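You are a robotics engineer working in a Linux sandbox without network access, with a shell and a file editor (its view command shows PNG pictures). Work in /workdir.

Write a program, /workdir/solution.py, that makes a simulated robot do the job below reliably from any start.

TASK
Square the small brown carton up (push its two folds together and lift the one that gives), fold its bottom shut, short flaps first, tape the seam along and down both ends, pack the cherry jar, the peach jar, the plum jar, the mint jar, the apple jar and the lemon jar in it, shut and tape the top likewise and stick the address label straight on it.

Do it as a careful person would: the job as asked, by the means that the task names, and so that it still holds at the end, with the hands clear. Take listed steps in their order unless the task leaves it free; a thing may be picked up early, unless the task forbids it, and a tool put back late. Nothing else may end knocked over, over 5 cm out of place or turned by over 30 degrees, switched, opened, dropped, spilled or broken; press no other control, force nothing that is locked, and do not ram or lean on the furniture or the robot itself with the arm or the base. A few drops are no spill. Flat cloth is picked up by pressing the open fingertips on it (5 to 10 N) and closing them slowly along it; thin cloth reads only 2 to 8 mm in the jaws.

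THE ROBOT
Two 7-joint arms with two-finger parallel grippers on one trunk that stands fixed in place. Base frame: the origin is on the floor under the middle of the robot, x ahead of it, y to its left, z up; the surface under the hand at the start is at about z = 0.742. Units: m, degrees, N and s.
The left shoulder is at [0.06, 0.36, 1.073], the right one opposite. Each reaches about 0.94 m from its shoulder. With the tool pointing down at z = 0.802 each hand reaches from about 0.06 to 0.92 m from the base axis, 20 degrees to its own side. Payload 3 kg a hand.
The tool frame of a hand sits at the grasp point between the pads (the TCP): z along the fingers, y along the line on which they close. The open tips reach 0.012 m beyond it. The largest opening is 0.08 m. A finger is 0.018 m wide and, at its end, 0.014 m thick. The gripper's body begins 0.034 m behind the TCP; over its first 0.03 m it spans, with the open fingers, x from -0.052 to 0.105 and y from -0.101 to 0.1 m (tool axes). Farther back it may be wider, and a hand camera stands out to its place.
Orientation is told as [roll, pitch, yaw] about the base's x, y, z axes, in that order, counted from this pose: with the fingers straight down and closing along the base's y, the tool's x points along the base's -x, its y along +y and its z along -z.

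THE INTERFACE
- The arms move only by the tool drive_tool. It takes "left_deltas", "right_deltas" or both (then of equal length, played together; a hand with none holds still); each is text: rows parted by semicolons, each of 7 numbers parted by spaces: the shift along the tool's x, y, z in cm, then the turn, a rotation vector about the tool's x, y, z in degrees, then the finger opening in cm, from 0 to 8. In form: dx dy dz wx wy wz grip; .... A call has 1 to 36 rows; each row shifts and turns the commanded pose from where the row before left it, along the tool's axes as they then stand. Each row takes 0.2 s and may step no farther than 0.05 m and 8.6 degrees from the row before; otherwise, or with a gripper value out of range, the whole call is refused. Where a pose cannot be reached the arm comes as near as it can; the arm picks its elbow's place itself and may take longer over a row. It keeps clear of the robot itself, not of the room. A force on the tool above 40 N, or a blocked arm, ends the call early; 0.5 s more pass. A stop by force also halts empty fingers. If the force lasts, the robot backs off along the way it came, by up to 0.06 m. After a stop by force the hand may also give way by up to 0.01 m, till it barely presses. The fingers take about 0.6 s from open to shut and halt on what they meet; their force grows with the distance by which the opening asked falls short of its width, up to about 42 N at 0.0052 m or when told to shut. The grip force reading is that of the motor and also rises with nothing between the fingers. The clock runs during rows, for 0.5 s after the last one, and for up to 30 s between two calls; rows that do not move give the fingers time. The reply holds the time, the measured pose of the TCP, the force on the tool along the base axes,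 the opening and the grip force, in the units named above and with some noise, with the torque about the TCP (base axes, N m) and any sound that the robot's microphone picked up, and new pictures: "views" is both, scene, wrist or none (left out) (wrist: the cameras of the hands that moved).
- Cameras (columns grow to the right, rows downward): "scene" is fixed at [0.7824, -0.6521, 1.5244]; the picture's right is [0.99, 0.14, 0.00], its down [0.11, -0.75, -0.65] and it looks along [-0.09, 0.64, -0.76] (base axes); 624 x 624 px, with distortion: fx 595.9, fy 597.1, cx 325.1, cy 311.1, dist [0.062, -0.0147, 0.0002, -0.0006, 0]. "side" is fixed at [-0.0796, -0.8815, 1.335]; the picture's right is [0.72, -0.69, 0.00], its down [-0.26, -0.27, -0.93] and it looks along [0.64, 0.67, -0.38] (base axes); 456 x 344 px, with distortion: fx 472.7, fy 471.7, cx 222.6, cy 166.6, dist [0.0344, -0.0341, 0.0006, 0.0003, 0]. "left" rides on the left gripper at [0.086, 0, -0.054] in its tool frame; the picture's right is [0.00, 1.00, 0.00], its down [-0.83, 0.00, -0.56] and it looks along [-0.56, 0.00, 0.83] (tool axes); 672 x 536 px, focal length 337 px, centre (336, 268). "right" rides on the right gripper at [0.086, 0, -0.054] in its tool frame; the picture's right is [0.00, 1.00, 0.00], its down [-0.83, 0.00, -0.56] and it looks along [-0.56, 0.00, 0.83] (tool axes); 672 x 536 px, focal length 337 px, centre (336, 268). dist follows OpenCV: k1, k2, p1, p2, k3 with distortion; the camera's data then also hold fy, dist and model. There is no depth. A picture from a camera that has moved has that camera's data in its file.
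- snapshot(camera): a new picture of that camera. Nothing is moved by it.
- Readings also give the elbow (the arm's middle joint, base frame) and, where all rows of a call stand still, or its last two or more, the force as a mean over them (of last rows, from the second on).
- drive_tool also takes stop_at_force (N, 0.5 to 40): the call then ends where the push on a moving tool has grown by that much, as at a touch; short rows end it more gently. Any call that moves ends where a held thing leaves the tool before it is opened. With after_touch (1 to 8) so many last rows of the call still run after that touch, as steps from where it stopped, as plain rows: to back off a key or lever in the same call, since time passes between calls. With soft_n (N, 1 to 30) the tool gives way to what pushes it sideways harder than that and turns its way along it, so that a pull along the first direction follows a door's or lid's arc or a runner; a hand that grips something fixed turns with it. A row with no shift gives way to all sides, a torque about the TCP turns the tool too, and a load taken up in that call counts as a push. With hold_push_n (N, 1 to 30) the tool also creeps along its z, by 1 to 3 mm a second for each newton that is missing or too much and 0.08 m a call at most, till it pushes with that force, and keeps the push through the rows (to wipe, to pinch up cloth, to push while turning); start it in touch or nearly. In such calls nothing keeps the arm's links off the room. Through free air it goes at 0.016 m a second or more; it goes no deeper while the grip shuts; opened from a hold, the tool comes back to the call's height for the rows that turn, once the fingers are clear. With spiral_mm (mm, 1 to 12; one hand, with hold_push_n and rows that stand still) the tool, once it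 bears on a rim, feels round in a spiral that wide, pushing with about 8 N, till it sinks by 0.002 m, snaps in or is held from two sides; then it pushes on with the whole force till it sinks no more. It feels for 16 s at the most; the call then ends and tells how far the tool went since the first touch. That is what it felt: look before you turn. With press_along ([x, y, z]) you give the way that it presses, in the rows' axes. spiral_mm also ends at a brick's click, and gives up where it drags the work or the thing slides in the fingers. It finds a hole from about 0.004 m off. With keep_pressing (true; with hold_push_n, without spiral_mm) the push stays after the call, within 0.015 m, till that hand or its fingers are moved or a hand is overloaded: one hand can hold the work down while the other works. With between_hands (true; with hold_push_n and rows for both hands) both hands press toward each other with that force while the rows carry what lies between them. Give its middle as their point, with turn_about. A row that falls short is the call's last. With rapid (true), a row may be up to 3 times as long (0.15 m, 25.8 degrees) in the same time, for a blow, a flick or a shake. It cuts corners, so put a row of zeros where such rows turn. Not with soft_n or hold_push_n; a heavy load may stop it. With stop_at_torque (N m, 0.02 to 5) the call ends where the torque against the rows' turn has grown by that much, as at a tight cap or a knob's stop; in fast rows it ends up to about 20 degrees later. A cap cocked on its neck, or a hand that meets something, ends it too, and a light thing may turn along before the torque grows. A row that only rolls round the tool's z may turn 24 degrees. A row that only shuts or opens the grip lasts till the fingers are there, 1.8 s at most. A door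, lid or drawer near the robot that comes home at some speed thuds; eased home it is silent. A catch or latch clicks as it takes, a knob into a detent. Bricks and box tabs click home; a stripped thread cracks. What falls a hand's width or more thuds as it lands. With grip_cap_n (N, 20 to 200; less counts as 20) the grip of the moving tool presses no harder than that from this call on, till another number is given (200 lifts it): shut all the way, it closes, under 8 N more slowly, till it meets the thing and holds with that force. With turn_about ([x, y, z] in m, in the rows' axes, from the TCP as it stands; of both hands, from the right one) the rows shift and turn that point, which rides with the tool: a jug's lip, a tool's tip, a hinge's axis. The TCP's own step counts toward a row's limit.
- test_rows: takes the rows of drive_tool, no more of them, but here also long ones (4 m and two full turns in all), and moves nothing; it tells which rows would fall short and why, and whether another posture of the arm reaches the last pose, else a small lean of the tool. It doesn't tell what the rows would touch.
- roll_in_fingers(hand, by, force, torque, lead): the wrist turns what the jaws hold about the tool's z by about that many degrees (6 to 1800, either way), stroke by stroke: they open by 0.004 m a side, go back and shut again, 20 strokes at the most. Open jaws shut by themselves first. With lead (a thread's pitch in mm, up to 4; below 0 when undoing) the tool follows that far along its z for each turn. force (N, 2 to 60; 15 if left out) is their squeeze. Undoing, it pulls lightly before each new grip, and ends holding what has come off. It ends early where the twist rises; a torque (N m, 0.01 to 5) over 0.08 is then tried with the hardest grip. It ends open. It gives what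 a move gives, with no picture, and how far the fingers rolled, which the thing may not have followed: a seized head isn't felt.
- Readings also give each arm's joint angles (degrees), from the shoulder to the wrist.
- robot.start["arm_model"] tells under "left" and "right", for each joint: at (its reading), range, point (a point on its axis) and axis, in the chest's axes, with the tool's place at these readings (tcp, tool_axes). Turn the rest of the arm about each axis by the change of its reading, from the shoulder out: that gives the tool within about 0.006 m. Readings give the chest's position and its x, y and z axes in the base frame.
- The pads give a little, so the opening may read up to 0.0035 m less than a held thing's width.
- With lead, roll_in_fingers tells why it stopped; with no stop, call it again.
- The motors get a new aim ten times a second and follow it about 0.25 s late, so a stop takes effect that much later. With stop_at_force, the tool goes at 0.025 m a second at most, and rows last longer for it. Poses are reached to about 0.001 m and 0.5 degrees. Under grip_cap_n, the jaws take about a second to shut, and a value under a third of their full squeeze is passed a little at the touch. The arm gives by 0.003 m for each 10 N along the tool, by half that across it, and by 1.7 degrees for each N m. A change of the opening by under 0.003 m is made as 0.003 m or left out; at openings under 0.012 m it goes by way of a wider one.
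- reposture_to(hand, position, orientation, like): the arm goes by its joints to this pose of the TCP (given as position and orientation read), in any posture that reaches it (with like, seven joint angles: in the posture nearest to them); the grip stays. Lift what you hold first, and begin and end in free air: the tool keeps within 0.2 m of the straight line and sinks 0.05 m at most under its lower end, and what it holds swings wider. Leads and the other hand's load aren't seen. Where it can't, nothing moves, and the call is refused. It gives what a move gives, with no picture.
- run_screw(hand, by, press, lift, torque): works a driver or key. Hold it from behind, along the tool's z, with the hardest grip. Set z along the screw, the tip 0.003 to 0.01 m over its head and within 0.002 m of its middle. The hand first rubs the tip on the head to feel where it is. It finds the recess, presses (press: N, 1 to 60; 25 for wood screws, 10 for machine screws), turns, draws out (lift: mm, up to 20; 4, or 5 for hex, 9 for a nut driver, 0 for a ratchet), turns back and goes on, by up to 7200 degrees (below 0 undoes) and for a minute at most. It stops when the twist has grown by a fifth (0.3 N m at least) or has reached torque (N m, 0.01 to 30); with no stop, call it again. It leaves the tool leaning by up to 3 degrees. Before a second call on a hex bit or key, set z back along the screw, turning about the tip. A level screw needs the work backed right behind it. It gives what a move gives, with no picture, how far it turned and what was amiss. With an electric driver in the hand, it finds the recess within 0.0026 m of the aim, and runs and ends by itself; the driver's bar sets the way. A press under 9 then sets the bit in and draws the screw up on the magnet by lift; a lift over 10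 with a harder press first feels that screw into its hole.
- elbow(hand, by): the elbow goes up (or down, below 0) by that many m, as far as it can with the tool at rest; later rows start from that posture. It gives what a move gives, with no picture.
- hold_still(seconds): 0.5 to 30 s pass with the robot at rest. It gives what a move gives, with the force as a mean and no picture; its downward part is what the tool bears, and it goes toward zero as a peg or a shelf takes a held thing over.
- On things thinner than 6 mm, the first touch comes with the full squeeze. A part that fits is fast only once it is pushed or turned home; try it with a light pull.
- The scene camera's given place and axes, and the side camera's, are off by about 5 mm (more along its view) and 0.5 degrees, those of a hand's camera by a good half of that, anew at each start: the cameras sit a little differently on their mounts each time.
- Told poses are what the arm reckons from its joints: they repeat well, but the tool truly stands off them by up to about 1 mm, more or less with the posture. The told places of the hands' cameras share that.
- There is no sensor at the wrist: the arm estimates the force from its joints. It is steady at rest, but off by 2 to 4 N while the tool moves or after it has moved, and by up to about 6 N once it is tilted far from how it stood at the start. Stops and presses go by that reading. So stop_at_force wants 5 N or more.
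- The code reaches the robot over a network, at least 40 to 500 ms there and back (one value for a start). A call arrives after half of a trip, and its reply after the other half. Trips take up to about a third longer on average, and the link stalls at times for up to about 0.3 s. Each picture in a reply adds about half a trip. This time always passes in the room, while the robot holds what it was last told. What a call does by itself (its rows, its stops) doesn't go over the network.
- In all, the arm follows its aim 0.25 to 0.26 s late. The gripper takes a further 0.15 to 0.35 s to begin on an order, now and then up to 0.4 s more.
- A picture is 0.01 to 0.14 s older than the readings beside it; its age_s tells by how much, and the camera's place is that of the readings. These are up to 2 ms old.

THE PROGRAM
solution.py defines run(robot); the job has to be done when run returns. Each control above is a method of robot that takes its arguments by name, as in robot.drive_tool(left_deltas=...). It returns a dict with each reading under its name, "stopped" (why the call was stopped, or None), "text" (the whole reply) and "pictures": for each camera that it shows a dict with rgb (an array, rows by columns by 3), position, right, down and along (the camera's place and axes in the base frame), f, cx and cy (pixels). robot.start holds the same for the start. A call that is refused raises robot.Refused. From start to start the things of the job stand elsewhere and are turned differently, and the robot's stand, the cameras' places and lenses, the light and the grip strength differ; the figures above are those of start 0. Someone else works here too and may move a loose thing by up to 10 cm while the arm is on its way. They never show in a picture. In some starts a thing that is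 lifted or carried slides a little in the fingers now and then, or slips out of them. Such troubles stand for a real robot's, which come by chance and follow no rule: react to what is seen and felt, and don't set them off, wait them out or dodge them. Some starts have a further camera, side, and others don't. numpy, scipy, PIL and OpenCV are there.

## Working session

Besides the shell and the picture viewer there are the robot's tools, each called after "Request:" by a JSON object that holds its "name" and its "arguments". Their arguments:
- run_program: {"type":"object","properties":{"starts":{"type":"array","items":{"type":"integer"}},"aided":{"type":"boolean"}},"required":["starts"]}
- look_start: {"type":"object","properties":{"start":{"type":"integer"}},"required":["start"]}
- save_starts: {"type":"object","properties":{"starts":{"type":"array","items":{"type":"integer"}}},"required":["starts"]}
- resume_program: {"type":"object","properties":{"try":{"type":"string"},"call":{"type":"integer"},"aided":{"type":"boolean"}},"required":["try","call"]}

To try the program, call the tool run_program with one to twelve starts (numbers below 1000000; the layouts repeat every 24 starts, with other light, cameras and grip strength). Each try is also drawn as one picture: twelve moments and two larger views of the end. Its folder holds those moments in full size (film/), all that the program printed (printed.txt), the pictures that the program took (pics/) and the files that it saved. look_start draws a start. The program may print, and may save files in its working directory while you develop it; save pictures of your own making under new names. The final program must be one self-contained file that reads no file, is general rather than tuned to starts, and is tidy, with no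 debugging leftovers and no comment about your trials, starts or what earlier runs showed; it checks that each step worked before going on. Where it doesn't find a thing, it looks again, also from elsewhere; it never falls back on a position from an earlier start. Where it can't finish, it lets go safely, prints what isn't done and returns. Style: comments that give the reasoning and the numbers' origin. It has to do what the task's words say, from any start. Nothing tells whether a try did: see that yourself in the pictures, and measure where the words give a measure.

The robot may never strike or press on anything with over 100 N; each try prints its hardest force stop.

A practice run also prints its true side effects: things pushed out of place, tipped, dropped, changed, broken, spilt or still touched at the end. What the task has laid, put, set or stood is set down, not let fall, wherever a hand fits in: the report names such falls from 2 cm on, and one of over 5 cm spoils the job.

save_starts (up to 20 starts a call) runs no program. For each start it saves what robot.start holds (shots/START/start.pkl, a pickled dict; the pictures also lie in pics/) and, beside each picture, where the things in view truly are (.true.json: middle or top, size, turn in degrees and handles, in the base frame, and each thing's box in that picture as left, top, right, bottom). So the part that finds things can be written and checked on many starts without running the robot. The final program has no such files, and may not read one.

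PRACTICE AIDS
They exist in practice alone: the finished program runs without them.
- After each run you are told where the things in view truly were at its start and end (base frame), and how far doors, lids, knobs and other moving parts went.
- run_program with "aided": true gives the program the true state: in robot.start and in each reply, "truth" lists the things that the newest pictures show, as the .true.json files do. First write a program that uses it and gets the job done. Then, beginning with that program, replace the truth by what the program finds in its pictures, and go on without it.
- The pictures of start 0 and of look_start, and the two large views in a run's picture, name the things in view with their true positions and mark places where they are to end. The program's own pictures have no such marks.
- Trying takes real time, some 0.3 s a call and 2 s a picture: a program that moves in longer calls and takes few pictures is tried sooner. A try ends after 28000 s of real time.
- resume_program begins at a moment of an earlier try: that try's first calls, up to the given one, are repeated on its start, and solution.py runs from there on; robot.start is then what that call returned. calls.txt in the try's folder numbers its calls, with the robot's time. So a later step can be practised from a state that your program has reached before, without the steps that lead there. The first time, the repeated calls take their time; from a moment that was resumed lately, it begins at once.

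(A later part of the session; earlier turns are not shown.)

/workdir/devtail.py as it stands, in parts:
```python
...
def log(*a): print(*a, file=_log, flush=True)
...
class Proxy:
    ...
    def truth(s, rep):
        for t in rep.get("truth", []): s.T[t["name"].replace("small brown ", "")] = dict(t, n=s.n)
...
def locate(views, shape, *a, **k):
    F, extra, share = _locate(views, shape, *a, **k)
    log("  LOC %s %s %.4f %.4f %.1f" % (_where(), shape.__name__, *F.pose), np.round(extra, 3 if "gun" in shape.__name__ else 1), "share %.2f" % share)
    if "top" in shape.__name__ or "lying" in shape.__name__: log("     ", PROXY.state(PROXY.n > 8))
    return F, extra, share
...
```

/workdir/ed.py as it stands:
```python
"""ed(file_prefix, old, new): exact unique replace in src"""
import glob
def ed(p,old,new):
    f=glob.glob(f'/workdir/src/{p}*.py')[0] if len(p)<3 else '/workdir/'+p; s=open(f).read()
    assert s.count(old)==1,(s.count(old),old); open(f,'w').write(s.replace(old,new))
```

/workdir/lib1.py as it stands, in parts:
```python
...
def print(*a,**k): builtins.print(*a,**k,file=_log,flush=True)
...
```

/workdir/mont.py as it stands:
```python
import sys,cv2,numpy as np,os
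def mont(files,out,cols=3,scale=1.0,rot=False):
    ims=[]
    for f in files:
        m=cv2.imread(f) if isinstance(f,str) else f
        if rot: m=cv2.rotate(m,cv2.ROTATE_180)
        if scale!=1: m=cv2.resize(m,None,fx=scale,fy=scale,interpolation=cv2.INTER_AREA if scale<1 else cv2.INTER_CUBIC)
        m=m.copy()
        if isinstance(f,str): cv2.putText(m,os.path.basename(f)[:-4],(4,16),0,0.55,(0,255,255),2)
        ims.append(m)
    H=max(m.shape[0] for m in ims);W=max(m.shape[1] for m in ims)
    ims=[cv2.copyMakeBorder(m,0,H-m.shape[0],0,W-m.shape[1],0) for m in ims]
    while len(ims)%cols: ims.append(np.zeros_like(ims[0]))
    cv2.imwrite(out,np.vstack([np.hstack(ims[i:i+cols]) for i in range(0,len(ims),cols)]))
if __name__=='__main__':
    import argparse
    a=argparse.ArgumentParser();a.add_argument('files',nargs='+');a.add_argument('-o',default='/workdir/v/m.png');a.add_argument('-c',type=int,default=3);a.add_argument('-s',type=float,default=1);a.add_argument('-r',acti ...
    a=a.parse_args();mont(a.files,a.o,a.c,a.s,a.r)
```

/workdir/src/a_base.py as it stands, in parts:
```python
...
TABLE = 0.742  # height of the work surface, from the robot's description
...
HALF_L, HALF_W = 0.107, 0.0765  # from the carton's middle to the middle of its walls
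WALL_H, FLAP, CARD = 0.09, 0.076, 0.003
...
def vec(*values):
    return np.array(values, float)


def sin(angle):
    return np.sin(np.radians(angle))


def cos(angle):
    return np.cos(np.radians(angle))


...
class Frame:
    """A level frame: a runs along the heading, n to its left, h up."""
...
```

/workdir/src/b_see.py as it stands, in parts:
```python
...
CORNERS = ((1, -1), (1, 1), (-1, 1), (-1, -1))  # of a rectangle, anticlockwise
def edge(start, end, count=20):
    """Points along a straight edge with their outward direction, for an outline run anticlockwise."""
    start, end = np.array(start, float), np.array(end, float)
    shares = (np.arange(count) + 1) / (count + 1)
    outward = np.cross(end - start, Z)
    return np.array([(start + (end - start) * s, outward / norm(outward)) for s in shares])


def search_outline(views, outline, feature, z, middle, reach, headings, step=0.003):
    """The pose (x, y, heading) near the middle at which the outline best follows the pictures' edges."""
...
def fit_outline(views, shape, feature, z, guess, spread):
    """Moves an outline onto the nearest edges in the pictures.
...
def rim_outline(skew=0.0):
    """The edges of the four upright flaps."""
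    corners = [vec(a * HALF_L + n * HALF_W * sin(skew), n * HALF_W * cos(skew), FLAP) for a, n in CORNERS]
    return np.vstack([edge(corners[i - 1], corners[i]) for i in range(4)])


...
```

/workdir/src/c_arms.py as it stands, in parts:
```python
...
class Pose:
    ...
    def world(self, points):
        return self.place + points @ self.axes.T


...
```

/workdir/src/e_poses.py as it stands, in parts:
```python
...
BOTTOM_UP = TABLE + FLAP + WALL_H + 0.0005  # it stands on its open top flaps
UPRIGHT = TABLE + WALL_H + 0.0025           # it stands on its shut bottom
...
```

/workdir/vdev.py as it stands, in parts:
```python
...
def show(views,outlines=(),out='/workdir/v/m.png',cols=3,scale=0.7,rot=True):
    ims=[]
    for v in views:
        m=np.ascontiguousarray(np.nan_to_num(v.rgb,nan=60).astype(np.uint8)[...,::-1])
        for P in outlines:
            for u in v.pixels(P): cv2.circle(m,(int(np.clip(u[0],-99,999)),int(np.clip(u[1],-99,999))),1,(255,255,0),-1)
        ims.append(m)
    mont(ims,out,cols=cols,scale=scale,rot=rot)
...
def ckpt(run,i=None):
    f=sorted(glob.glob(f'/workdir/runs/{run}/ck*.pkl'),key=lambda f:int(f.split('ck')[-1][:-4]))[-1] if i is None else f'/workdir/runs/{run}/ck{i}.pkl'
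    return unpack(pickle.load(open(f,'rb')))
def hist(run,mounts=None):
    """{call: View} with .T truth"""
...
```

View /workdir/v/m.png

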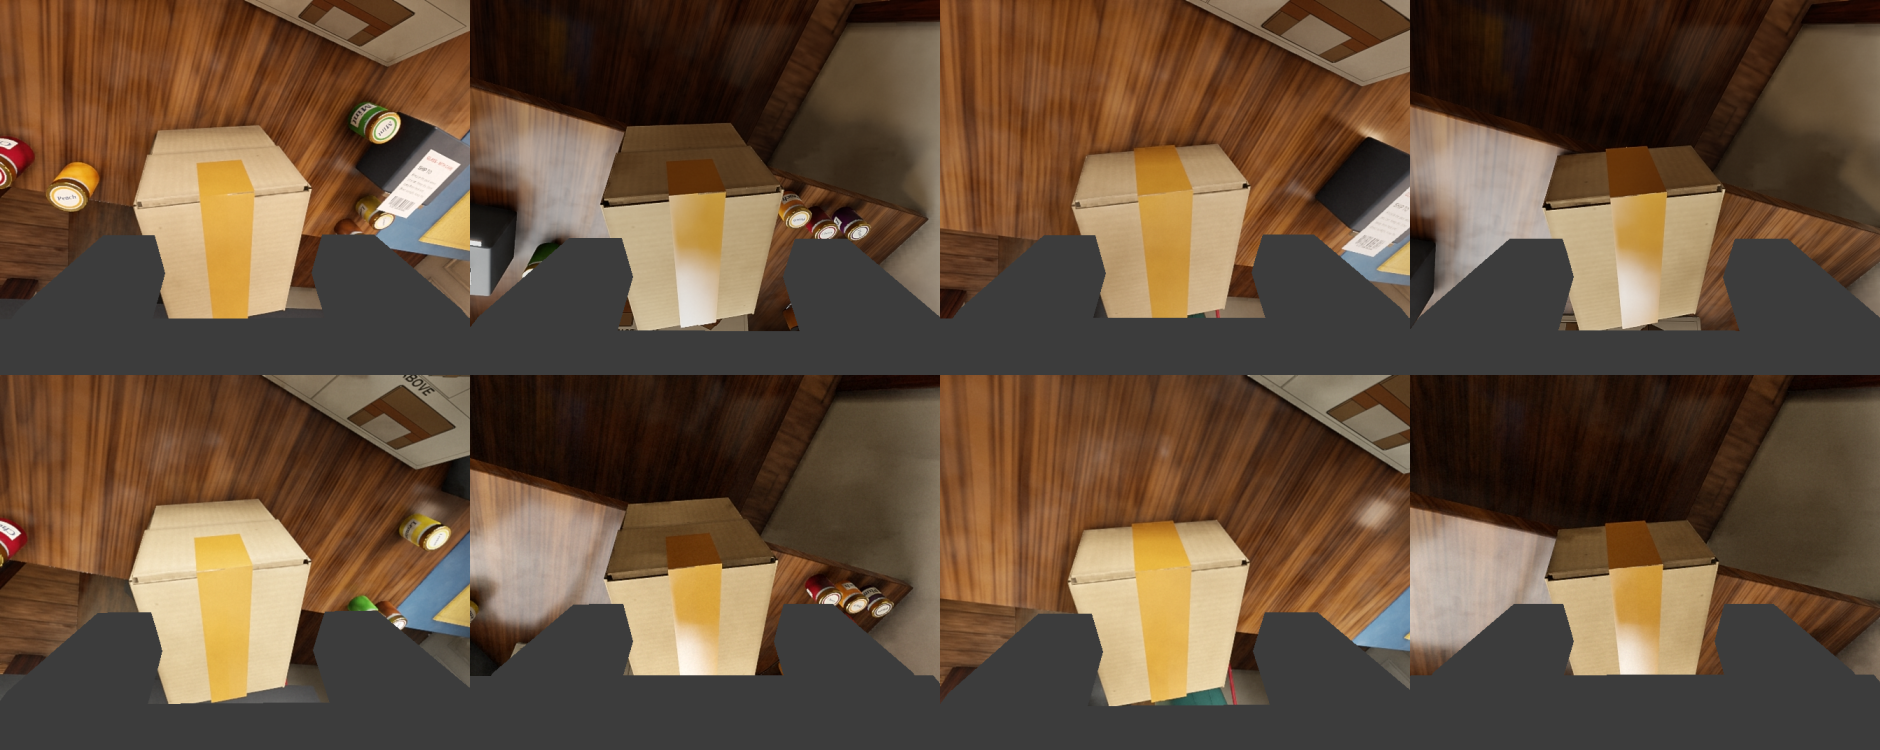

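```bash
cd /workdir && for s in 13 18 12; do echo "# $s"; Q=1 W=170 ./C 061_start$s "STEP 6" "/STEP 8/" | tail -n +2 | tail -$([ $s = 12 ] && echo 22 || echo 16) | grep -v "^    [a-z]"; done
```

```text
# 13
225 :1377  |l .595,.095,.914 lag -0.3,-0.7,0.8 g3.4 
226 :1378  |l .595,.095,.889 lag 0.1,-0.0,0.8 g3.4 
227 :1379  |l .595,.095,.889 lag 0.1,-0.0,0.8 g30.4 
228 :1380  |l .596,.095,.989 lag 0.7,-0.1,0.0 g30.4 
    TRUTH box .6125 .0200 .7890 psi 20.2 age 0 ctn [0.64, -.052, .789] y-160.0 t90 lewa 89 babo 90 leto -1 frto 1 riwa 89 bawa 91 bato 0 rito 1
== STEP 7 spread the long top flaps (call 229, t 461)
230 :836 RP |l .564,.152,.995 lag -0.3,0.1,0.3 g30.4 
231 :836 RP |r .660,-.112,.994 lag -0.1,-0.1,-0.4 g40.0 
232 :929  |l .567,.142,1.014 lag -0.4,-0.1,0.0 g79.4 |r .657,-.102,1.015 lag 0.4,-0.1,0.4 g80.0 
  LOC look_at_open_box:941 rim_outline .5614 -.0013 12.8 [2.9] share 0.34
235 :929  |l .530,.128,1.064 lag -0.3,-0.1,-0.2 g79.4 |r .618,-.116,1.065 lag -0.5,0.1,0.0 g80.0 
  LOC look_at_open_box:941 rim_outline .6251 -.0141 19.1 [-1.9] share 0.59
238 :1184  |l .606,.040,.907 lag -0.3,0.1,0.3 g0.0 |r .644,-.069,.908 lag -0.2,-0.6,0.8 g0.6 
239 :1185  |l .586,.106,.876 lag -1.0,10.3,80.5 g0.0 |r .668,-.138,.856 lag 4.4,-13.2,61.1 g0.6 STOP row 11 (left hand): the force on the tool passed its limit at 48 N (t
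== TROUBLE stopped in row 11 (left hand): the force on the tool passed its limit at 48 N (the readings are from after the ['splay:1185', 'both:537', 'together:558', 'note
    TRUTH box .6080 .0330 .7895 psi 27.5 age 2 ctn [.628, -.024, 0.79] y-161.0 t90 lewa 89 babo 90 leto -1 frto 1 riwa 89 bawa 91 bato -0 rito 1
# 18
239 :1370  |l .552,.084,.861 lag 0.1,-0.2,0.2 g40.1 
240 :1174  |l .552,.084,.861 lag 0.0,-0.4,0.2 g3.4 
241 :1377  |l .598,.105,.914 lag 0.7,0.1,0.4 g3.4 
242 :1378  |l .598,.105,.890 lag 0.7,-0.4,1.6 g3.4 
243 :1379  |l .598,.105,.889 lag 0.6,-0.5,0.4 g30.5 
244 :1380  |l .597,.105,.989 lag -0.3,-0.2,0.0 g30.5 
    TRUTH box .6170 .0295 .7890 psi 20.1 age 0 ctn [.645, -.042, .789] y-160.0 t90 babo 90 lewa 89 riwa 89 leto -1 rito 1 bawa 91 bato 0 frto 1
== STEP 7 spread the long top flaps (call 245, t 451)
246 :836 RP |l .566,.162,.995 lag 0.1,0.4,0.0 g30.5 
247 :836 RP |r .662,-.101,.995 lag 0.1,0.2,0.3 g39.8 
248 :929  |l .570,.152,1.014 lag 0.1,0.0,0.0 g79.9 |r .659,-.092,1.014 lag 0.2,0.3,-0.1 g79.9 
  LOC look_at_open_box:941 rim_outline .6743 -.0430 -3.0 [-2.9] share 0.42
251 :1184  |l .678,.014,.906 lag 0.6,0.3,-0.9 g14.2 |r .671,-.100,.906 lag -0.3,-0.1,-0.9 g8.2 
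252 :1185  |l .690,.087,.868 lag 9.7,13.7,73.1 g0.0 |r .669,-.181,.844 lag 0.7,-21.0,48.8 g0.0 STOP row 12 (left hand): the force on the tool passed its limit at 46 N (th
== TROUBLE stopped in row 12 (left hand): the force on the tool passed its limit at 46 N (the readings are from after the ['splay:1185', 'both:537', 'together:558', 'note
    TRUTH box .6315 .0395 .7890 psi 22.1 age 3 ctn [.667, -.018, .789] y-163.0 t90 babo 90 lebo 90 lewa 89 frbo 90 riwa 89 leto 17 rito 1 bawa 91 bato -1 frto 1
# 12
222 :1370  |l .552,.125,.860 lag 0.8,0.6,-0.2 g40.0 
223 :1174  |l .552,.125,.860 lag 0.6,0.7,-0.1 g3.4 
224 :1377  |l .598,.146,.914 lag 0.5,0.5,0.3 g3.4 
225 :1378  |l .598,.145,.889 lag 1.0,-0.0,0.7 g3.4 
226 :1379  |l .598,.145,.888 lag 0.9,-0.0,-0.3 g30.4 
227 :1380  |l .598,.145,.988 lag 0.3,-0.0,-0.1 g30.4 
    TRUTH box .6165 .0705 .7890 psi 20.0 age 0 ctn [.643, -.002, .789] y-160.0 t90 rito 1 riwa 89 bato 0 bawa 91 babo 90 lewa 89 leto -1 frto 1
== STEP 7 spread the long top flaps (call 228, t 507)
229 :836 RP |l .566,.202,.994 lag 0.3,0.4,-0.1 g30.4 
230 :836 RP |r .662,-.062,.994 lag -0.2,-0.2,-0.1 g40.0 
231 :929  |l .570,.192,1.014 lag 0.2,0.2,-0.6 g80.1 |r .659,-.053,1.015 lag 0.4,-0.5,0.4 g80.1 
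  LOC look_at_open_box:941 rim_outline .5618 .0900 -0.9 [-2.8] share 0.21
234 :929  |l .532,.179,1.064 lag -0.3,0.2,-0.3 g80.1 |r .620,-.066,1.064 lag -0.5,-0.4,-0.2 g80.1 
  LOC look_at_open_box:941 rim_outline .6154 .0725 20.2 [0.1] share 0.83
237 :1184  |l .597,.127,.906 lag 0.8,0.5,-0.6 g20.0 |r .635,.019,.906 lag -0.1,-0.5,-0.3 g20.0 ROL 1.3,0.1,-1.0 T-0.02 
238 :1185  |l .575,.184,.795 lag -0.1,1.6,0.1 g0.0 |r .657,-.039,.797 lag 1.2,-2.0,1.3 g0.0 
239 :1186  |l .574,.184,.958 lag -0.1,0.3,-0.4 g0.0 |r .656,-.040,.958 lag -0.5,-0.7,-0.1 g0.0 
240 :929  |l .571,.195,.984 lag 0.0,0.3,-0.5 g80.1 |r .661,-.050,.985 lag 0.2,-0.4,0.4 g80.1 
  LOC find_box:918 top_outline .6139 .0723 20.6 [-80.5 -80.9  -1.3] share 0.69
      TRUTH box .6155 .0730 .7890 psi 20.2 age 3 ctn [.643, .001, .789] y-160.0 t90 rito 1 riwa 89 bato -84 bawa 91 babo 90 lewa 89 leto -1 frto -82
    TRUTH box .6155 .0730 .7890 psi 20.2 age 4 ctn [.643, .001, .789] y-160.0 t90 rito 1 riwa 89 bato -84 bawa 91 babo 90 leto -1 frto -82
== STEP 8 pack the jars (call 244, t 534)
```

```bash
cd /workdir && cat src/b_see.py | sed -n 1,330p
```

```text
# ---------------------------------------------------------------- seeing

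class View:
    """A hand camera's picture. Pixels that show the robot's hands are NaN."""

    def __init__(self, hand, picture, hiding, mount):
        self.hand, self.focal = hand, picture["f"]
        self.centre = vec(picture["cx"], picture["cy"])
        self.told_place = np.array(picture["position"], float)
        self.told_axes = np.column_stack([picture["right"], picture["down"], picture["along"]])
        self.remount(mount)
        self.rgb = picture["rgb"].astype(np.float32)
        hidden = np.zeros(self.rgb.shape[:2], np.uint8)
        for corners in hiding:
            corners = corners[(corners - self.place) @ self.axes[:, 2] > 0.02]
            if len(corners) > 2:
                cv2.fillConvexPoly(hidden, cv2.convexHull(self.pixels(corners).astype(np.int32)), 1)
        self.rgb[hidden > 0] = np.nan

    def remount(self, mount):
        """mount: how the camera truly sits against its told place, a shift and a turn in its own axes."""
        self.place = self.told_place + self.told_axes @ mount[:3]
        self.axes = self.told_axes @ Rotation.from_rotvec(mount[3:], degrees=True).as_matrix()

    def pixels(self, points):
        rays = (points - self.place) @ self.axes
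        return self.centre + self.focal * rays[..., :2] / np.maximum(rays[..., 2:], 1e-3)

    def cast(self, pixel, z):
        ray = self.axes @ np.append((pixel - self.centre) / self.focal, 1.0)
        return self.place + ray * (z - self.place[2]) / ray[2]

    def colours(self, points):
        """The colours seen at a two-dimensional array of points."""
        uv = np.clip(self.pixels(points), -9, 9999).astype(np.float32)
        return cv2.remap(self.rgb, uv, None, cv2.INTER_LINEAR, borderValue=(np.nan,) * 3)


def level_grid(middle, reach, z, step):
    xs, ys = (np.arange(c - r, c + r, step) for c, r in zip(middle, np.broadcast_to(reach, 2)))
    return np.stack([*np.meshgrid(xs, ys, indexing="ij"), np.full((len(xs), len(ys)), z)], -1)


def circle(radius, count):
    angles = np.arange(count) * 360 / count
    return radius * np.column_stack([cos(angles), sin(angles), 0 * angles])


# Each of these rises where the named thing begins, whatever the exposure and the colour cast.

def cardness(rgb):
    """Card is brighter and yellower than wood, and yellower than glare."""
    return (2 * rgb[..., 1] - 0.7 * rgb[..., 0] - rgb[..., 2]) / 60


def redness(rgb):
    return 4 * (rgb[..., 0] + rgb[..., 2] - 2 * rgb[..., 1]) / (rgb.sum(-1) + 60)


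def greyness(rgb):
    """Grey paper against reddish wood."""
    return (2 * rgb[..., 1] - 1.4 * rgb[..., 0]) / 60


def whiteness(rgb):
    return rgb.min(-1) / 100


CORNERS = ((1, -1), (1, 1), (-1, 1), (-1, -1))  # of a rectangle, anticlockwise


def edge(start, end, count=20):
    """Points along a straight edge with their outward direction, for an outline run anticlockwise."""
    start, end = np.array(start, float), np.array(end, float)
    shares = (np.arange(count) + 1) / (count + 1)
    outward = np.cross(end - start, Z)
    return np.array([(start + (end - start) * s, outward / norm(outward)) for s in shares])


def search_outline(views, outline, feature, z, middle, reach, headings, step=0.003):
    """The pose (x, y, heading) near the middle at which the outline best follows the pictures' edges."""
    half = int(norm(outline[:, 0, :2]).max() / step) + 2
    grid = level_grid(middle, np.add(reach, half * step), z, step)
    layers, scores = np.round(outline[:, 0, 2] / 0.015), [0] * len(headings)
    for layer in set(layers):  # the pictures are laid on each height that the outline has
        part = outline[layers == layer]
        slopes = np.zeros((2, *grid.shape[:2]), np.float32)
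        for view in views:
            level = cv2.GaussianBlur(feature(view.colours(grid + part[:, 0, 2].mean() * Z)), (0, 0), 1.2)
            slope = np.nan_to_num(np.gradient(level))
            # Saturated, so that a long faint edge counts for more than a short glaring one.
            slopes += slope / (np.hypot(*slope) + 0.05)
        for (index, heading), axis in product(enumerate(headings), range(2)):
            points, outward = (part @ turn(Z, heading).T).transpose(1, 0, 2)
            kernel = np.zeros((2 * half + 1,) * 2, np.float32)
            np.add.at(kernel, tuple(np.round(points[:, :2] / step).astype(int).T + half), -outward[:, axis])
            scores[index] += cv2.filter2D(slopes[axis], -1, kernel)[half:-half, half:-half]
    index, i, j = np.unravel_index(np.argmax(scores), np.shape(scores))
    return vec(*grid[i + half, j + half, :2], headings[index])


def fit_outline(views, shape, feature, z, guess, spread):
    """Moves an outline onto the nearest edges in the pictures.

    guess holds x, y, heading and then the arguments of shape; spread is how far each may be off.
    Returns the fitted values and the share of the visible outline that lies on an edge.
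    """
    def placed(values):
        frame, outline = Frame(*values[:3], z), shape(*values[3:])
        return frame.world(outline[:, 0]), outline[:, 1] @ frame.axes.T

    guess, spread = np.array(guess, float), np.array(spread, float)
    values, share = guess, 0.0
    for reach in (0.012, 0.006, 0.004):
        points, outward = placed(values)
        offsets = np.arange(-reach - 0.002, reach + 0.00201, 0.0005)
        sideways = np.cross(Z, outward)
        found, visible = [], 0
        for view in views:
            lines = points[:, None] + outward[:, None] * offsets[:, None]
            level = sum(feature(view.colours(lines + sideways[:, None] * s)) for s in (-0.002, 0, 0.002)) / 3
            level = cv2.blur(np.nan_to_num(level, nan=1e4), (3, 1))
            fall = level[:, :-6] - level[:, 6:]  # over 3 mm, which spans a blurred edge
            seen = level.max(1) < 100
            peak = (fall * (1 - 0.4 * (offsets[3:-3] / reach) ** 2)).argmax(1)
            usable = seen & (fall.max(1) > 0.08)
            pixel = view.pixels(points + outward * offsets[3:-3][peak, None])
            tangent = view.pixels(points + sideways * 0.001) - view.pixels(points)
            across = tangent[:, ::-1] * (1, -1) / norm(tangent)[:, None]
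            # Scaled so that the misses come out in metres at the thing.
            across *= ((points - view.place) @ view.axes[:, 2] / view.focal)[:, None]
            found.append((view, usable, pixel, across))
            visible += seen.sum()

        def misses(trial):
            moved = placed(trial)[0]
            return np.concatenate([((v.pixels(moved) - p) * a).sum(1)[u] for v, u, p, a in found])

        def cost(trial):
            return np.append(misses(trial) / (reach / 6), (trial - guess) / spread)

        values = least_squares(cost, values, loss="cauchy", x_scale=spread, max_nfev=15).x
        # An outline that is mostly hidden cannot reach a good share.
        share = (abs(misses(values)) < 0.002).sum() / max(visible, 0.45 * len(points))
    return values, share


def ring_depth(view, middles, radius=LID_RING):
    """How much darker than the white on both sides the ring is, in blue, at 24 places round each middle."""
    blue = [view.colours(middles[:, None] + circle(radius + d, 24))[..., 2] for d in (-0.003, 0, 0.0026)]
    return (blue[0] + blue[2]) / 2 - blue[1], np.minimum(blue[0], blue[2]) - blue[1]


def find_lids(view, middle, reach, z=TABLE + JAR_H):
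    """Upright jars in one picture: a list of (pixel of the lid's middle, its ring's tint)."""
    step = 0.0015
    grid = level_grid(middle, reach, z, step)
    blue = view.colours(grid)[..., 2]

    def shifted(offset):
        shift = np.float32([[1, 0, -offset[1] / step], [0, 1, -offset[0] / step]])
        return cv2.warpAffine(blue, shift, blue.shape[::-1], borderValue=np.nan)

    # A lid is a white disc with a dark ring, brighter than what lies round it.
    score = 0
    for way in circle(1.0, 16):
        inner, ring, outer, beyond = (shifted(way * r) for r in (0.011, LID_RING, 0.0172, 0.025))
        score = score + np.tanh(((inner + outer) / 2 - ring) / 8) + 0.6 * np.tanh((inner - beyond) / 25)
    score = np.nan_to_num(score / 16)
    lids = []
    while score.max() > 0.8 and len(lids) < 12:
        i, j = np.unravel_index(score.argmax(), score.shape)
        score[max(i - 20, 0):i + 21, max(j - 20, 0):j + 21] = 0
        near = level_grid(grid[i, j, :2], 0.0024, z, 0.0002).reshape(-1, 3)
        depth, clear = ring_depth(view, near)
        k = np.nan_to_num(np.sqrt(np.maximum(depth, 0)).mean(1)).argmax()
        white, ring = (view.colours(near[k] + circle(r, 24)[None])[0] for r in (0.0105, LID_RING))
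        white = np.percentile(white, 70, 0)
        ringed = (clear[k] > -2).mean() > 0.55 and (depth[k] > 2).mean() > 0.8
        if ringed and white.min() > max(70, 0.68 * white.max()) and depth[k].mean() > 5:
            lids.append((view.pixels(near[k]), 1 - np.median(ring, 0) / white))
    return lids


# Direction of the light that each lid's ring takes away (red, green, blue), in the task's order.
JAR_TINTS = {"cherry": (0.36, 0.67, 0.65), "peach": (0.14, 0.40, 0.91), "plum": (0.53, 0.63, 0.57),
             "mint": (0.60, 0.33, 0.72), "apple": (0.42, 0.59, 0.69), "lemon": (0.09, 0.17, 0.98)}


def gather_lids(views, middle, reach):
    """Groups the lids of several pictures by place: one list of (view, pixel, tint) for each jar."""
    groups = []
    for view in views:
        for pixel, tint in find_lids(view, middle, reach):
            place = view.cast(pixel, TABLE + JAR_H)
            same = [group for group in groups if norm(lid_place(group) - place) < 0.02]
            if same:
                same[0].append((view, pixel, tint))
            else:
                groups.append([(view, pixel, tint)])
    return groups


def lid_place(group):
    places = np.array([view.cast(pixel, TABLE + JAR_H) for view, pixel, _ in group])
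    ranges = norm(places - [view.place for view, _, _ in group])
    return np.average(places, 0, ranges ** -4)  # near, steep views are much the better ones


def name_jars(groups, names, places=None):
    """Gives each name the group whose ring has the best fitting tint, and which is near its old place."""
    if not groups or not names:
        return {}
    tints = np.array([sum(tint for _, _, tint in group) for group in groups])
    cost = norm((tints / norm(tints)[:, None])[None] - np.array([JAR_TINTS[name] for name in names])[:, None])
    cost += [0.5 / len(group) for group in groups]  # a lid that one picture alone shows may be none
    if places:
        cost += [[norm(lid_place(group) - places[name]) > 0.13 for group in groups] for name in names]
    return {names[row]: groups[column] for row, column in zip(*linear_sum_assignment(cost))}


def fit_mounts(groups):
    """How each hand camera truly sits: a lid must come out at the same place from every side."""
    spread = np.repeat([0.002, 0.25], 3)  # the told mounts are off by about 3 mm and 0.3 degrees in all

    def cost(values):
        mounts = dict(zip(HANDS, values.reshape(2, 6) * spread))
        misses = []
        for group in groups:
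            for view, _, _ in group:
                view.remount(mounts[view.hand])
            place = lid_place(group)
            misses += [(view.pixels(place) - pixel) / 0.5 for view, pixel, _ in group]
        return np.concatenate([values, *misses])

    values = least_squares(cost, np.zeros(12), loss="soft_l1", f_scale=2.0).x
    return dict(zip(HANDS, values.reshape(2, 6) * spread))


# The flat carton's frame has its origin midway between the folds, with the bottom flaps toward -a.
FOLD = 0.18                            # from there to each fold
FLAT_DEPTH = WALL_H / 2 + FLAP + 0.0005  # and to the long flaps' edges


def lying_outline(angle=2.0):
    """The upper layer of the lying carton, opened by this angle: a level long wall and a sloping short one."""
    a, n = FLAT_DEPTH, FOLD - CARD
    short = a - np.interp(angle, [2, 10], [0, 0.0035])  # when flat, the longer flap shows from underneath
    low, high = 0.004, 0.0045 + 2 * HALF_W * sin(angle)
    right = -n + 2 * HALF_W * (1 - cos(angle))
    ridge = right + 2 * HALF_L - 0.008
    return np.vstack([edge((a, n, low), (-a, n, low), 30), edge((-a, right, high), (a, right, high), 30),
                      edge((-a, ridge, high), (-a, right, high)), edge((a, right, high), (a, ridge, high)),
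                      edge((-short, n, low), (-short, ridge, high), 14), edge((short, ridge, high), (short, n, low), 14)])


def top_outline(left=90.0, right=90.0, skew=0.0):
    """The long flaps of a standing carton, about their creases. 90 is shut, 0 upright, -90 spread out."""
    edges = []
    for side, angle in ((1, left), (-1, right)):
        crease = vec(side * HALF_W * sin(skew), side * HALF_W * cos(skew), 0)
        rim = crease + FLAP * vec(0, -side * sin(angle), cos(angle))
        inner, outer = (rim, crease + side * Y * CARD / 2) if angle > 0 else (crease, rim)
        end = side * X * (HALF_L - CARD / 2)
        corners = [inner + end, outer + end, outer - end, inner - end]
        edges += [edge(corners[i], corners[i + 1], count=count) for i, count in enumerate((12, 24, 12))]
    return np.vstack(edges)


def rim_outline(skew=0.0):
    """The edges of the four upright flaps."""
    corners = [vec(a * HALF_L + n * HALF_W * sin(skew), n * HALF_W * cos(skew), FLAP) for a, n in CORNERS]
    return np.vstack([edge(corners[i - 1], corners[i]) for i in range(4)])


# The tape gun lies on its side. Its frame has a along the handle and its origin at the handle's mid height.
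GUN_Z = TABLE + 0.029
GUN_HUB, GUN_ROLLER, ROLLER_R = vec(0.129, 0.028, 0.026), vec(0.235, -0.032, 0), 0.0115


def gun_outline(half_width=0.012):
    """The red parts. The handle is tall, so it looks wider from the side."""
    ways, w = circle(1.0, 30), half_width
    return np.vstack([edge((-0.055, -w, 0), (0.045, -w, 0), count=16), edge((0.045, w, 0), (-0.055, w, 0), count=16),
                      edge((-0.058, w, 0.006), (-0.058, -w, 0.006), count=10),
                      np.stack([GUN_HUB + 0.036 * ways, ways], 1)])


def label_outline():
    corners = [(a * LABEL_L / 2, n * LABEL_W / 2, 0) for a, n in CORNERS]
    return np.vstack([edge(corners[i - 1], corners[i], count=15) for i in range(4)])


# The leaflet leans back on a stand. Its frame has its origin at the middle of its foot.
LEAFLET_HALF, LEAFLET_SLOPE = 0.21, 0.63


def leaflet_outline():
    w, top = LEAFLET_HALF, vec(LEAFLET_SLOPE, 0, 1) * 0.025
    return np.vstack([edge((0, w, 0), (0, -w, 0), 60), edge((0, -w, 0), top - w * Y, 12), edge(top + w * Y, (0, w, 0), 12)])


def table_edges(views, middle):
    """x of the table's front edge and y of its right and left ends, found outward from the y middle."""
    step = 0.002
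    grid = level_grid((0.65, middle), (0.2, 0.75), TABLE, step)
    rgb = np.array([view.colours(grid) for view in views])
    wood = np.nanmax((rgb[..., 0] - rgb[..., 2]) / (rgb[..., 0] + rgb[..., 2] + 20), 0)  # one view is free of glare
    # The wall and the next table are not brown; things on the table hide only part of a line across it.
    brown = np.nanpercentile(wood[len(wood) // 3:], 60, 0)
    plain = np.flatnonzero(cv2.blur(np.nan_to_num(brown), (1, 9))[:, 0] < 0.6 * np.nanmedian(brown))
    ys = grid[0, :, 1]
    right = max(ys[plain][ys[plain] < middle - 0.3], default=ys[0])
    left = min(ys[plain][ys[plain] > middle + 0.3], default=ys[-1])
    # The floor is wooden too, but darker.
    light = np.log(rgb.sum(-1) + 30)[:, :, (ys > right) & (ys < left)]
    rise = np.nan_to_num(np.nanmedian(light[:, 4:] - light[:, :-4], (0, 2)))
    return grid[rise.argmax() + 2, 0, 0], right, left


def locate(views, shape, feature, z, near, reach, swing, extra=(), extra_spread=()):
    """A thing within reach and swing of the pose near: its Frame, its shape's values, the fit's share."""
    headings = near[2] + np.arange(-swing, swing + 0.1, 3)
    rough = search_outline(views, shape(*extra), feature, z, near[:2], reach, headings)
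    values, share = fit_outline(views, shape, feature, z, [*rough, *extra], [0.01, 0.01, 4, *extra_spread])
    return Frame(*values[:3], z), values[3:], share
```

```bash
cd /workdir && python3 - <<'E'
from vdev import *
vs=[]
H=hist('061_start13'); 
box=Frame(.6125,.02,20.2,UPRIGHT)
vs=[H[n] for n in (233,234,236,237)]
k=[n for n in H if n<130][-1]
import re
L=open('runs/061_start13/log.txt').read()
i=L.index('STEP 3'); print(L[i:i+900])
show(vs,[box.world(rim_outline()[:,0])],cols=4,scale=0.6,rot=False)
E
grep -h "rim_outline" runs/061*/log.txt | awk '{print $NF}' | tr '\n' ' '
```

```text
STEP 3 spread the long bottom flaps (call 100, t 195)
101 flank:836 RP |r 0.660,-0.112,1.068 lag 0.3,-0.0,-0.1 F -0,-0,0 g40.3 q21,18,1,95,-0,67,-87 
102 flank:836 RP |l 0.565,0.152,1.068 lag 0.5,0.6,-0.5 F -1,-1,-1 g40.3 q43,-0,-21,119,0,61,-48 
103 side_views:929  |l 0.567,0.142,1.088 lag -0.5,0.3,-0.2 F 1,1,-2 g80.0 q44,-0,-20,116,0,64,-47 |r 0.657,-0.102,1.089 lag 0.1,0.3,0.2 F -1,-0,-0 g80.0 q22,17,2,93,-0,70,-86 
  LOC look_at_open_box:941 rim_outline 0.6566 0.0476 17.6 [0.4] share 0.36
106 side_views:929  |l 0.530,0.128,1.139 lag -0.3,-0.1,0.4 F 1,1,-1 g80.0 q45,-7,-18,116,-2,70,-42 |r 0.618,-0.116,1.139 lag -0.5,0.0,0.3 F -0,0,-0 g80.0 q22,9,2,98,-0,74,-86 
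  LOC look_at_open_box:941 rim_outline 0.6054 0.0312 18.0 [0.3] share 0.65
109 splay:1184  |l 0.588,0.086,0.982 lag 0.3,0.2,0.7 F 2,1,0 g7.1 q42,10,-17,123,22,39,-62 |r 0.623,-0.023,0.981 lag 0.2,0.0,0.0 F -1,1,-0 g0.3 q21,23,
0.54 0.21 0.83 0.36 0.65 0.34 0.59 0.56 0.24 0.89 0.39 0.67 0.24 0.94 0.34 0.64 0.38 0.95 0.34 0.64 0.20 0.95 0.32 0.60 0.42 0.28 0.67 0.30 0.85 0.26 0.63 0.28 0.64 0.25 0.61 
```

View /workdir/v/m.png

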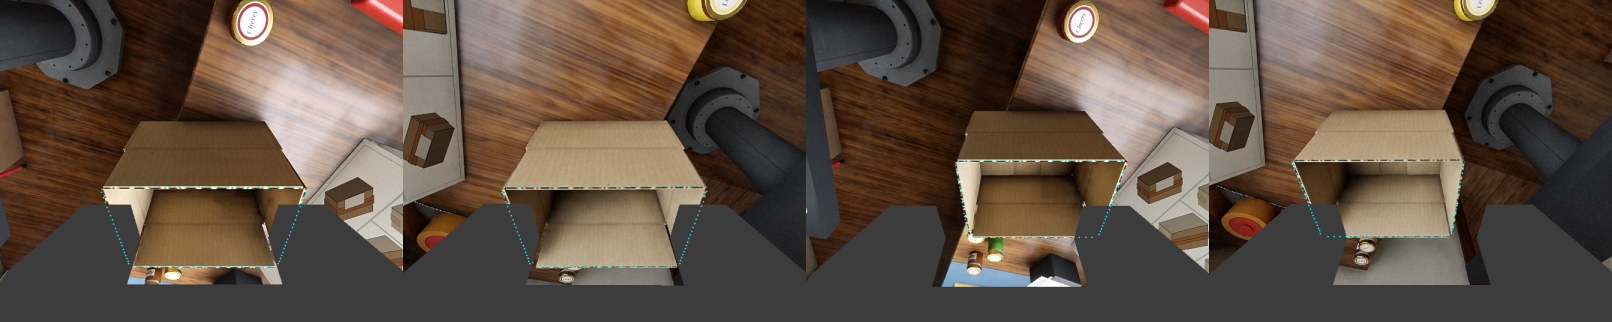

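```bash
cd /workdir && cat > t1.py <<'E'
from vdev import *
import re
for s in range(12,24):
    run=f'061_start{s}'
    H=hist(run); L=open(f'runs/{run}/log.txt').read().split('\n')
    step=0;truth=None
    for i,l in enumerate(L):
        if l.startswith('== STEP'): step=int(l.split()[2])
        if 'TRUTH box' in l: truth=l.split()[2:7]
        if 'rim_outline' in l:
            n=int(L[i-1].split()[0]); vs=[H[n+1],H[n+2]]
            box=ckpt(run,step)['job']['box']
            v,sh=fit_outline(vs,rim_outline,cardness,box.origin[2],[*box.pose,0],[0.01,0.01,4,5])
            t=np.array([float(truth[0]),float(truth[1]),float(truth[4])])
            w=l.split()
            print(s,step,'local',np.round((v[:3]-t)*[1e3,1e3,1],1),'%.1f %.2f'%(v[3],sh),' global',np.round((np.array(w[3:6],float)-t)*[1e3,1e3,1],1),w[-1])
E
python3 t1.py
```

```text
12 3 local [-4.2 15.2  0.1] 1.1 0.55  global [-4.1 15.2  0.1] 0.54
12 7 local [-0.7  2.   0.1] -0.0 0.78  global [-54.7  19.5 -20.9] 0.21
12 7 local [-1.   2.   0.2] 0.1 0.83  global [-1.1  2.   0.2] 0.83
13 3 local [-4.  12.7  1.6] 2.4 0.47  global [45.6 30.6 -0.3] 0.36
13 3 local [-5.8 14.   0.2] 0.4 0.61  global [-5.6 14.2  0.1] 0.65
13 7 local [-0.5  1.8 -0.2] 0.4 0.89  global [-51.1 -21.3  -7.4] 0.34
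13 7 local [-0.9  1.9 -0.3] -0.9 0.94  global [ 12.6 -34.1  -1.1] 0.59
14 3 local [-3.7 14.3 -0.2] 0.2 0.59  global [-3.6 14.2 -0.3] 0.56
14 7 local [ 0.2  2.6 -0.3] -1.4 0.91  global [-37.5 -76.1  -0.6] 0.24
14 7 local [-0.6  1.9 -0.1] -1.6 0.89  global [-0.7  1.9 -0.1] 0.89
15 3 local [-4.2 16.1  0.1] 1.1 0.52  global [-56.5  -0.5  -0.2] 0.39
15 3 local [-5.  15.4 -0.1] -0.7 0.69  global [-4.8 15.5 -0.2] 0.67
15 7 local [ 1.8  3.5 -0.5] 0.7 0.77  global [-42.3 -76.8  -8.1] 0.24
15 7 local [ 0.5  3.1 -0.4] 0.3 0.94  global [ 0.5  3.  -0.4] 0.94
16 3 local [-3.7 16.2  0.1] 1.8 0.48  global [-54.7  -0.8   0.4] 0.34
16 3 local [-4.6 15.7  0.3] 0.8 0.64  global [-4.7 15.8  0.2] 0.64
16 7 local [ 0.3  2.8 -0.4] 0.2 0.97  global [-53.8 -17.  -10.3] 0.38
16 7 local [-0.7  2.6 -0.3] -0.6 0.95  global [-0.7  2.5 -0.4] 0.95
17 3 local [-3.  15.8  0.3] 0.5 0.53  global [44.3 31.4  0.3] 0.34
17 3 local [-4.1 13.8  1.6] 0.6 0.64  global [-4.4 15.3  0.2] 0.64
17 7 local [0.3 2.7 0.2] -1.0 0.88  global [-0.2 88.  21.2] 0.20
17 7 local [0.3 2.5 0.5] -0.4 0.95  global [0.3 2.5 0.6] 0.95
18 3 local [-2.1  9.  -0.1] 1.5 0.38  global [-56.6  -2.5   0.3] 0.32
18 3 local [-1.2  3.2 -5.5] -5.7 0.57  global [-4.9 15.5  0.1] 0.60
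18 7 local [ 0.9  1.8 -0. ] -0.7 0.93  global [ 57.3 -72.5 -23.1] 0.42
19 3 local [-1.3  4.3 12.2] 10.7 0.29  global [-63.6  -3.5  -0.1] 0.28
19 3 local [-6.  14.5  0.2] 0.4 0.66  global [-5.9 14.5  0.1] 0.67
19 7 local [-0.3  2.4 -0. ] 0.0 0.75  global [-47.7 -36.5  -5.6] 0.30
19 7 local [-1.6  1.8 -0.1] 0.1 0.85  global [-1.5  1.9 -0.1] 0.85
20 3 local [-3.1 12.8  1.5] 1.8 0.44  global [-55.2  -1.   -0.2] 0.26
20 3 local [-4.1 14.3 -0.1] 0.0 0.63  global [-4.2 14.3 -0.2] 0.63
22 3 local [-3.  13.4  1.7] 2.4 0.39  global [-53.1  -4.6   3.1] 0.28
22 3 local [-4.8 14.9 -0.1] -0.3 0.65  global [-4.9 14.9 -0.1] 0.64
23 3 local [-0.2  2.4 10.6] 9.2 0.31  global [42.7 29.3 -0.2] 0.25
23 3 local [-4.  14.2  0.1] -0.1 0.61  global [-3.9 14.2  0.2] 0.61
```

```bash
cd /workdir && grep -B2 "STEP 3" runs/061_start1[389]/log.txt | grep TRUTH | cut -c1-220; python3 - <<'E'
from vdev import *
H=hist('061_start13'); 
box=Frame(.611,.017,17.9,BOTTOM_UP)
vs=[H[n] for n in (104,105,107,108)]
r=rim_outline()[:,0]
show(vs,[box.world(r),box.world(r*[1,1,0]+[0,0,TABLE-BOTTOM_UP])],cols=4,scale=0.6,rot=False)
E
```

```text
runs/061_start13/log.txt-    TRUTH box 0.6110 0.0170 0.8630 psi 17.9 age 0 ctn [0.636, -0.056, 0.863] y18.0 t90 lebo 0 lewa 91 frbo -11 ribo 0 babo -10 leto -1 frto 1 riwa 91 bawa 89 bato 1
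runs/061_start18/log.txt-    TRUTH box 0.6140 0.0290 0.8630 psi 19.1 age 0 ctn [0.639, -0.043, 0.863] y19.0 t90 ribo -0 babo -10 lebo 0 lewa 90 frbo -11 riwa 90 bawa 90 frto 1
runs/061_start19/log.txt-    TRUTH box 0.6105 0.0175 0.8630 psi 17.8 age 0 ctn [0.634, -0.056, 0.863] y18.0 t90 lebo 0 frbo -11 riwa 90 ribo -0 bawa 90 lewa 90 babo -9 frto 1
```

View /workdir/v/m.png

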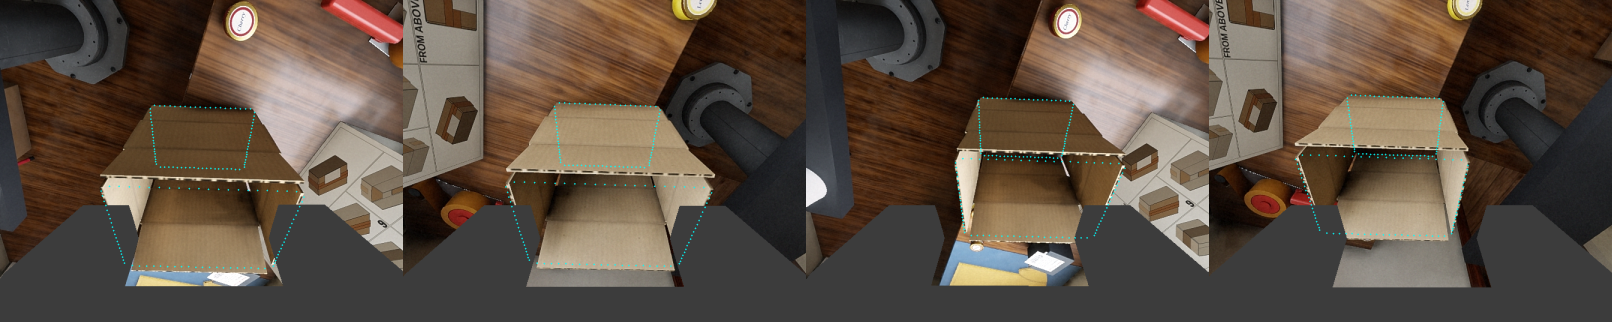

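```bash
cd /workdir && python3 - <<'E'
from ed import ed
ed('b','''def rim_outline(skew=0.0):
    """The edges of the four upright flaps."""
    corners = [vec(a * HALF_L + n * HALF_W * sin(skew), n * HALF_W * cos(skew), FLAP) for a, n in CORNERS]
    return np.vstack([edge(corners[i - 1], corners[i]) for i in range(4)])
''','''def rim_outline(lean=0.0, skew=0.0):
    """The edges of the four open flaps. The short ones stand upright, the long ones lean outward."""
    corners = [vec(a * HALF_L + n * HALF_W * sin(skew), n * HALF_W * cos(skew), FLAP) for a, n in CORNERS]
    shifts = [FLAP * vec(0, n * sin(lean), cos(lean) - 1) * abs(n) for n in (-1, 0, 1, 0)]
    return np.vstack([edge(corners[i - 1] + shift, corners[i] + shift) for i, shift in enumerate(shifts)])
''')
ed('b','''    rough = search_outline(views, shape(*extra), feature, z, near[:2], reach, headings)
    values, share = fit_outline(views, shape, feature, z, [*rough, *extra], [0.01, 0.01, 4, *extra_spread])
''','''    starts = (search_outline(views, shape(*extra), feature, z, near[:2], reach, headings), near)
    values, share = max((fit_outline(views, shape, feature, z, [*start, *extra], [0.01, 0.01, 4, *extra_spread])
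                         for start in starts), key=lambda fit: fit[1])
''')
E
cat > t1.py <<'E'
from vdev import *
import re
for s in range(12,24):
    run=f'061_start{s}'
    H=hist(run); L=open(f'runs/{run}/log.txt').read().split('\n')
    step=0;truth=None
    for i,l in enumerate(L):
        if l.startswith('== STEP'): step=int(l.split()[2])
        if 'TRUTH box' in l: truth=l.split()[2:7]
        if 'rim_outline' in l and step==3:
            n=int(L[i-1].split()[0]); vs=[H[n+1],H[n+2]]
            box=ckpt(run,step)['job']['box']
            out=[]
            for off in (0,0.06):
                F,e,sh=locate(vs,rim_outline,cardness,box.origin[2],box.pose+[off,off,0],0.12,21,[10,0],[4,5])
                t=np.array([float(truth[0]),float(truth[1]),float(truth[4])])
                out+=[np.round((F.pose-t)*[1e3,1e3,1],1),np.round(e,1),'%.2f'%sh]
            print(s,*out)
E
python3 t1.py; for s in 14 12; do echo "# $s";  Q=1 W=190 ./C 061_start$s "STEP 9" "/STEP 10/" | tail -n +12 | grep -v "^    [a-z]"; done
```

```text
12 [ 0.3  0.7 -0.1] [10.9  0.8] 0.86 [-49.7 -15.3  -0.3] [11.  -5.4] 0.47
13 [-0.2 -0.2  0. ] [11.   0.7] 0.90 [-49.6 -16.3  -0.1] [11.1 -3.1] 0.57
13 [-0.8 -0.4  0.1] [11.  -0.1] 0.98 [-0.8 -0.4  0.1] [11.1 -0. ] 0.96
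14 [ 0.5  0.  -0.2] [10.7 -0.3] 0.84 [10.  78.1 -2.1] [ 11.5 -18.3] 0.37
15 [ 0.5  2.5 -0.2] [10.3 -0.2] 0.87 [ 19.4 -60.6 -16.7] [10.  -7.7] 0.27
15 [-0.1  1.8 -0.1] [10.4 -0.9] 0.88 [-0.1  1.8 -0.1] [10.4 -0.9] 0.88
16 [ 1.2  1.5 -0.1] [11.3  1.3] 0.99 [-55.6 -13.8  10.8] [  9.7 -12.8] 0.28
16 [0.4 0.7 0.1] [11.5  0.2] 0.97 [0.4 0.7 0.1] [11.5  0.2] 0.97
17 [1.  1.  0.1] [11.  -0.1] 0.99 [-16.6  71.   -1.4] [9.5 4. ] 0.27
17 [0.5 0.3 0.2] [11.4 -0.7] 0.98 [0.5 0.3 0.2] [11.3 -0.7] 0.97
18 [ 0.9  0.4 -0.1] [11.4  0.9] 0.80 [ 55.2 -61.2 -11.7] [9.9 1.9] 0.28
18 [0.4 0.1 0.1] [11.6  0.2] 0.95 [0.4 0.1 0.1] [11.6  0.2] 0.95
19 [-0.7  0.1 -0.1] [10.9  0.4] 0.90 [-62.2 -33.7 -13.9] [11.1  3.6] 0.25
19 [-1.4 -0.1 -0.1] [11.1 -0.2] 0.98 [-1.6 -0.2 -0. ] [11.2 -0.4] 0.98
20 [ 0.6 -0.7 -0.2] [11.4  0.3] 0.95 [-46.6 -15.3  -0.2] [12.  9.] 0.56
20 [ 0.4 -0.8 -0.1] [11.5 -0.6] 0.98 [ 0.4 -0.8 -0.1] [11.5 -0.6] 0.98
22 [0.6 0.  0. ] [11.4  0.1] 0.97 [ 63.2 -54.7  -0.5] [ 8.6 -4.7] 0.35
22 [ 0.1 -0.   0. ] [11.5 -0.6] 0.93 [ 0.1 -0.   0. ] [11.5 -0.6] 0.93
23 [ 1.8  0.1 -0.1] [11.1  0.3] 0.97 [ 21.5 -68.6   0.5] [9.3 3.8] 0.46
23 [ 0.8 -0.5 -0.2] [11.2 -0.6] 0.94 [ 0.6 -0.5 -0.2] [11.3 -0.6] 0.93
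# 14
384 :1210  |r .638,-.009,.851 lag 0.2,-0.7,3.9 g79.4 
385 :1210  |r .638,-.010,.850 lag 0.4,-1.1,6.4 g79.6 
386 :1210  |r .638,-.010,.850 lag 0.5,-1.1,6.9 g79.6 
387 :1210  |r .638,-.010,.850 lag 0.6,-0.8,7.2 g79.6 
388 :1234  |l .522,.226,.842 lag -0.4,-0.1,0.3 g80.0 
389 :1235  |l .576,.086,.853 lag 0.2,0.5,8.2 g80.0 STOP row 21 (left hand): the force on the tool passed its limit at 40 N (the readings are from after the stop); the commanded pose is now t
== TROUBLE stopped in row 21 (left hand): the force on the tool passed its limit at 40 N (the readings are from after the ['<lambda>:1494', 'fold_shut:1211', 'fold_long_flap:1235', 'go:534',
    TRUTH box .6150 .0620 .7890 psi 21.6 age 8 ctn [.648, -.006, .789] y-157.0 t90 lebo 90 frbo 90 ribo 90 babo 90 riwa 89 leto 90 frto -91 rito 90 bawa 91 bato 88
# 12
363 :1210  |r .640,.001,.851 lag -0.0,0.3,3.5 g79.6 
364 :1210  |r .640,.001,.851 lag -0.0,0.3,6.6 g79.6 
365 :1234  |l .526,.236,.841 lag -0.4,-0.3,0.1 g79.8 
366 :1235  |l .578,.097,.852 lag -0.2,0.9,7.0 g79.8 
367 :1212  |r .647,-.018,.899 lag 0.2,0.0,-0.1 g79.8 
368 :929  |r .659,-.051,.985 lag -0.1,-0.1,0.3 g79.8 
  LOC find_box:918 top_outline .6200 .0745 21.7 [ 90.  -85.7  -0.4] share 1.00
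      TRUTH box .6215 .0735 .7890 psi 21.9 age 6 ctn [.651, .002, .789] y-158.0 t90 rito 90 riwa 90 bato 90 bawa 90 ribo 90 babo 90 frbo 90 leto 90 frto -82
371 :1218  |l .583,.093,.851 lag -0.1,-6.0,7.4 g79.6 
372 :1234  |r .722,-.086,.835 lag 0.1,0.2,0.4 g79.8 
373 :1235  |r .663,.061,.852 lag 0.3,-0.2,3.7 g79.8 
374 :1220  |l .581,.102,.852 lag -0.7,-1.7,7.0 g79.8 
375 :1224  |r .645,.084,.851 lag -1.5,1.0,8.3 g79.3 
376 :1227  |l .540,.209,.931 lag 0.5,-0.6,-0.1 g79.8 
377 :929  |l .573,.195,.985 lag 1.0,-0.4,0.1 g79.8 
  LOC find_box:918 top_outline .6258 .0775 22.2 [87.5 90.  -0. ] share 1.00
      TRUTH box .6250 .0790 .7890 psi 22.0 age 4 ctn [.654, .007, .789] y-158.0 t90 rito 90 bato 90 bawa 90 lebo 90 lewa 90 frbo 90 leto 90 frto 90
    TRUTH box .6250 .0790 .7890 psi 22.0 age 5 ctn [.654, .007, .789] y-158.0 t90 rito 90 bato 90 bawa 90 lebo 90 lewa 90 frbo 90 leto 90 frto 90
== STEP 10 tape the top (call 380, t 817)
```

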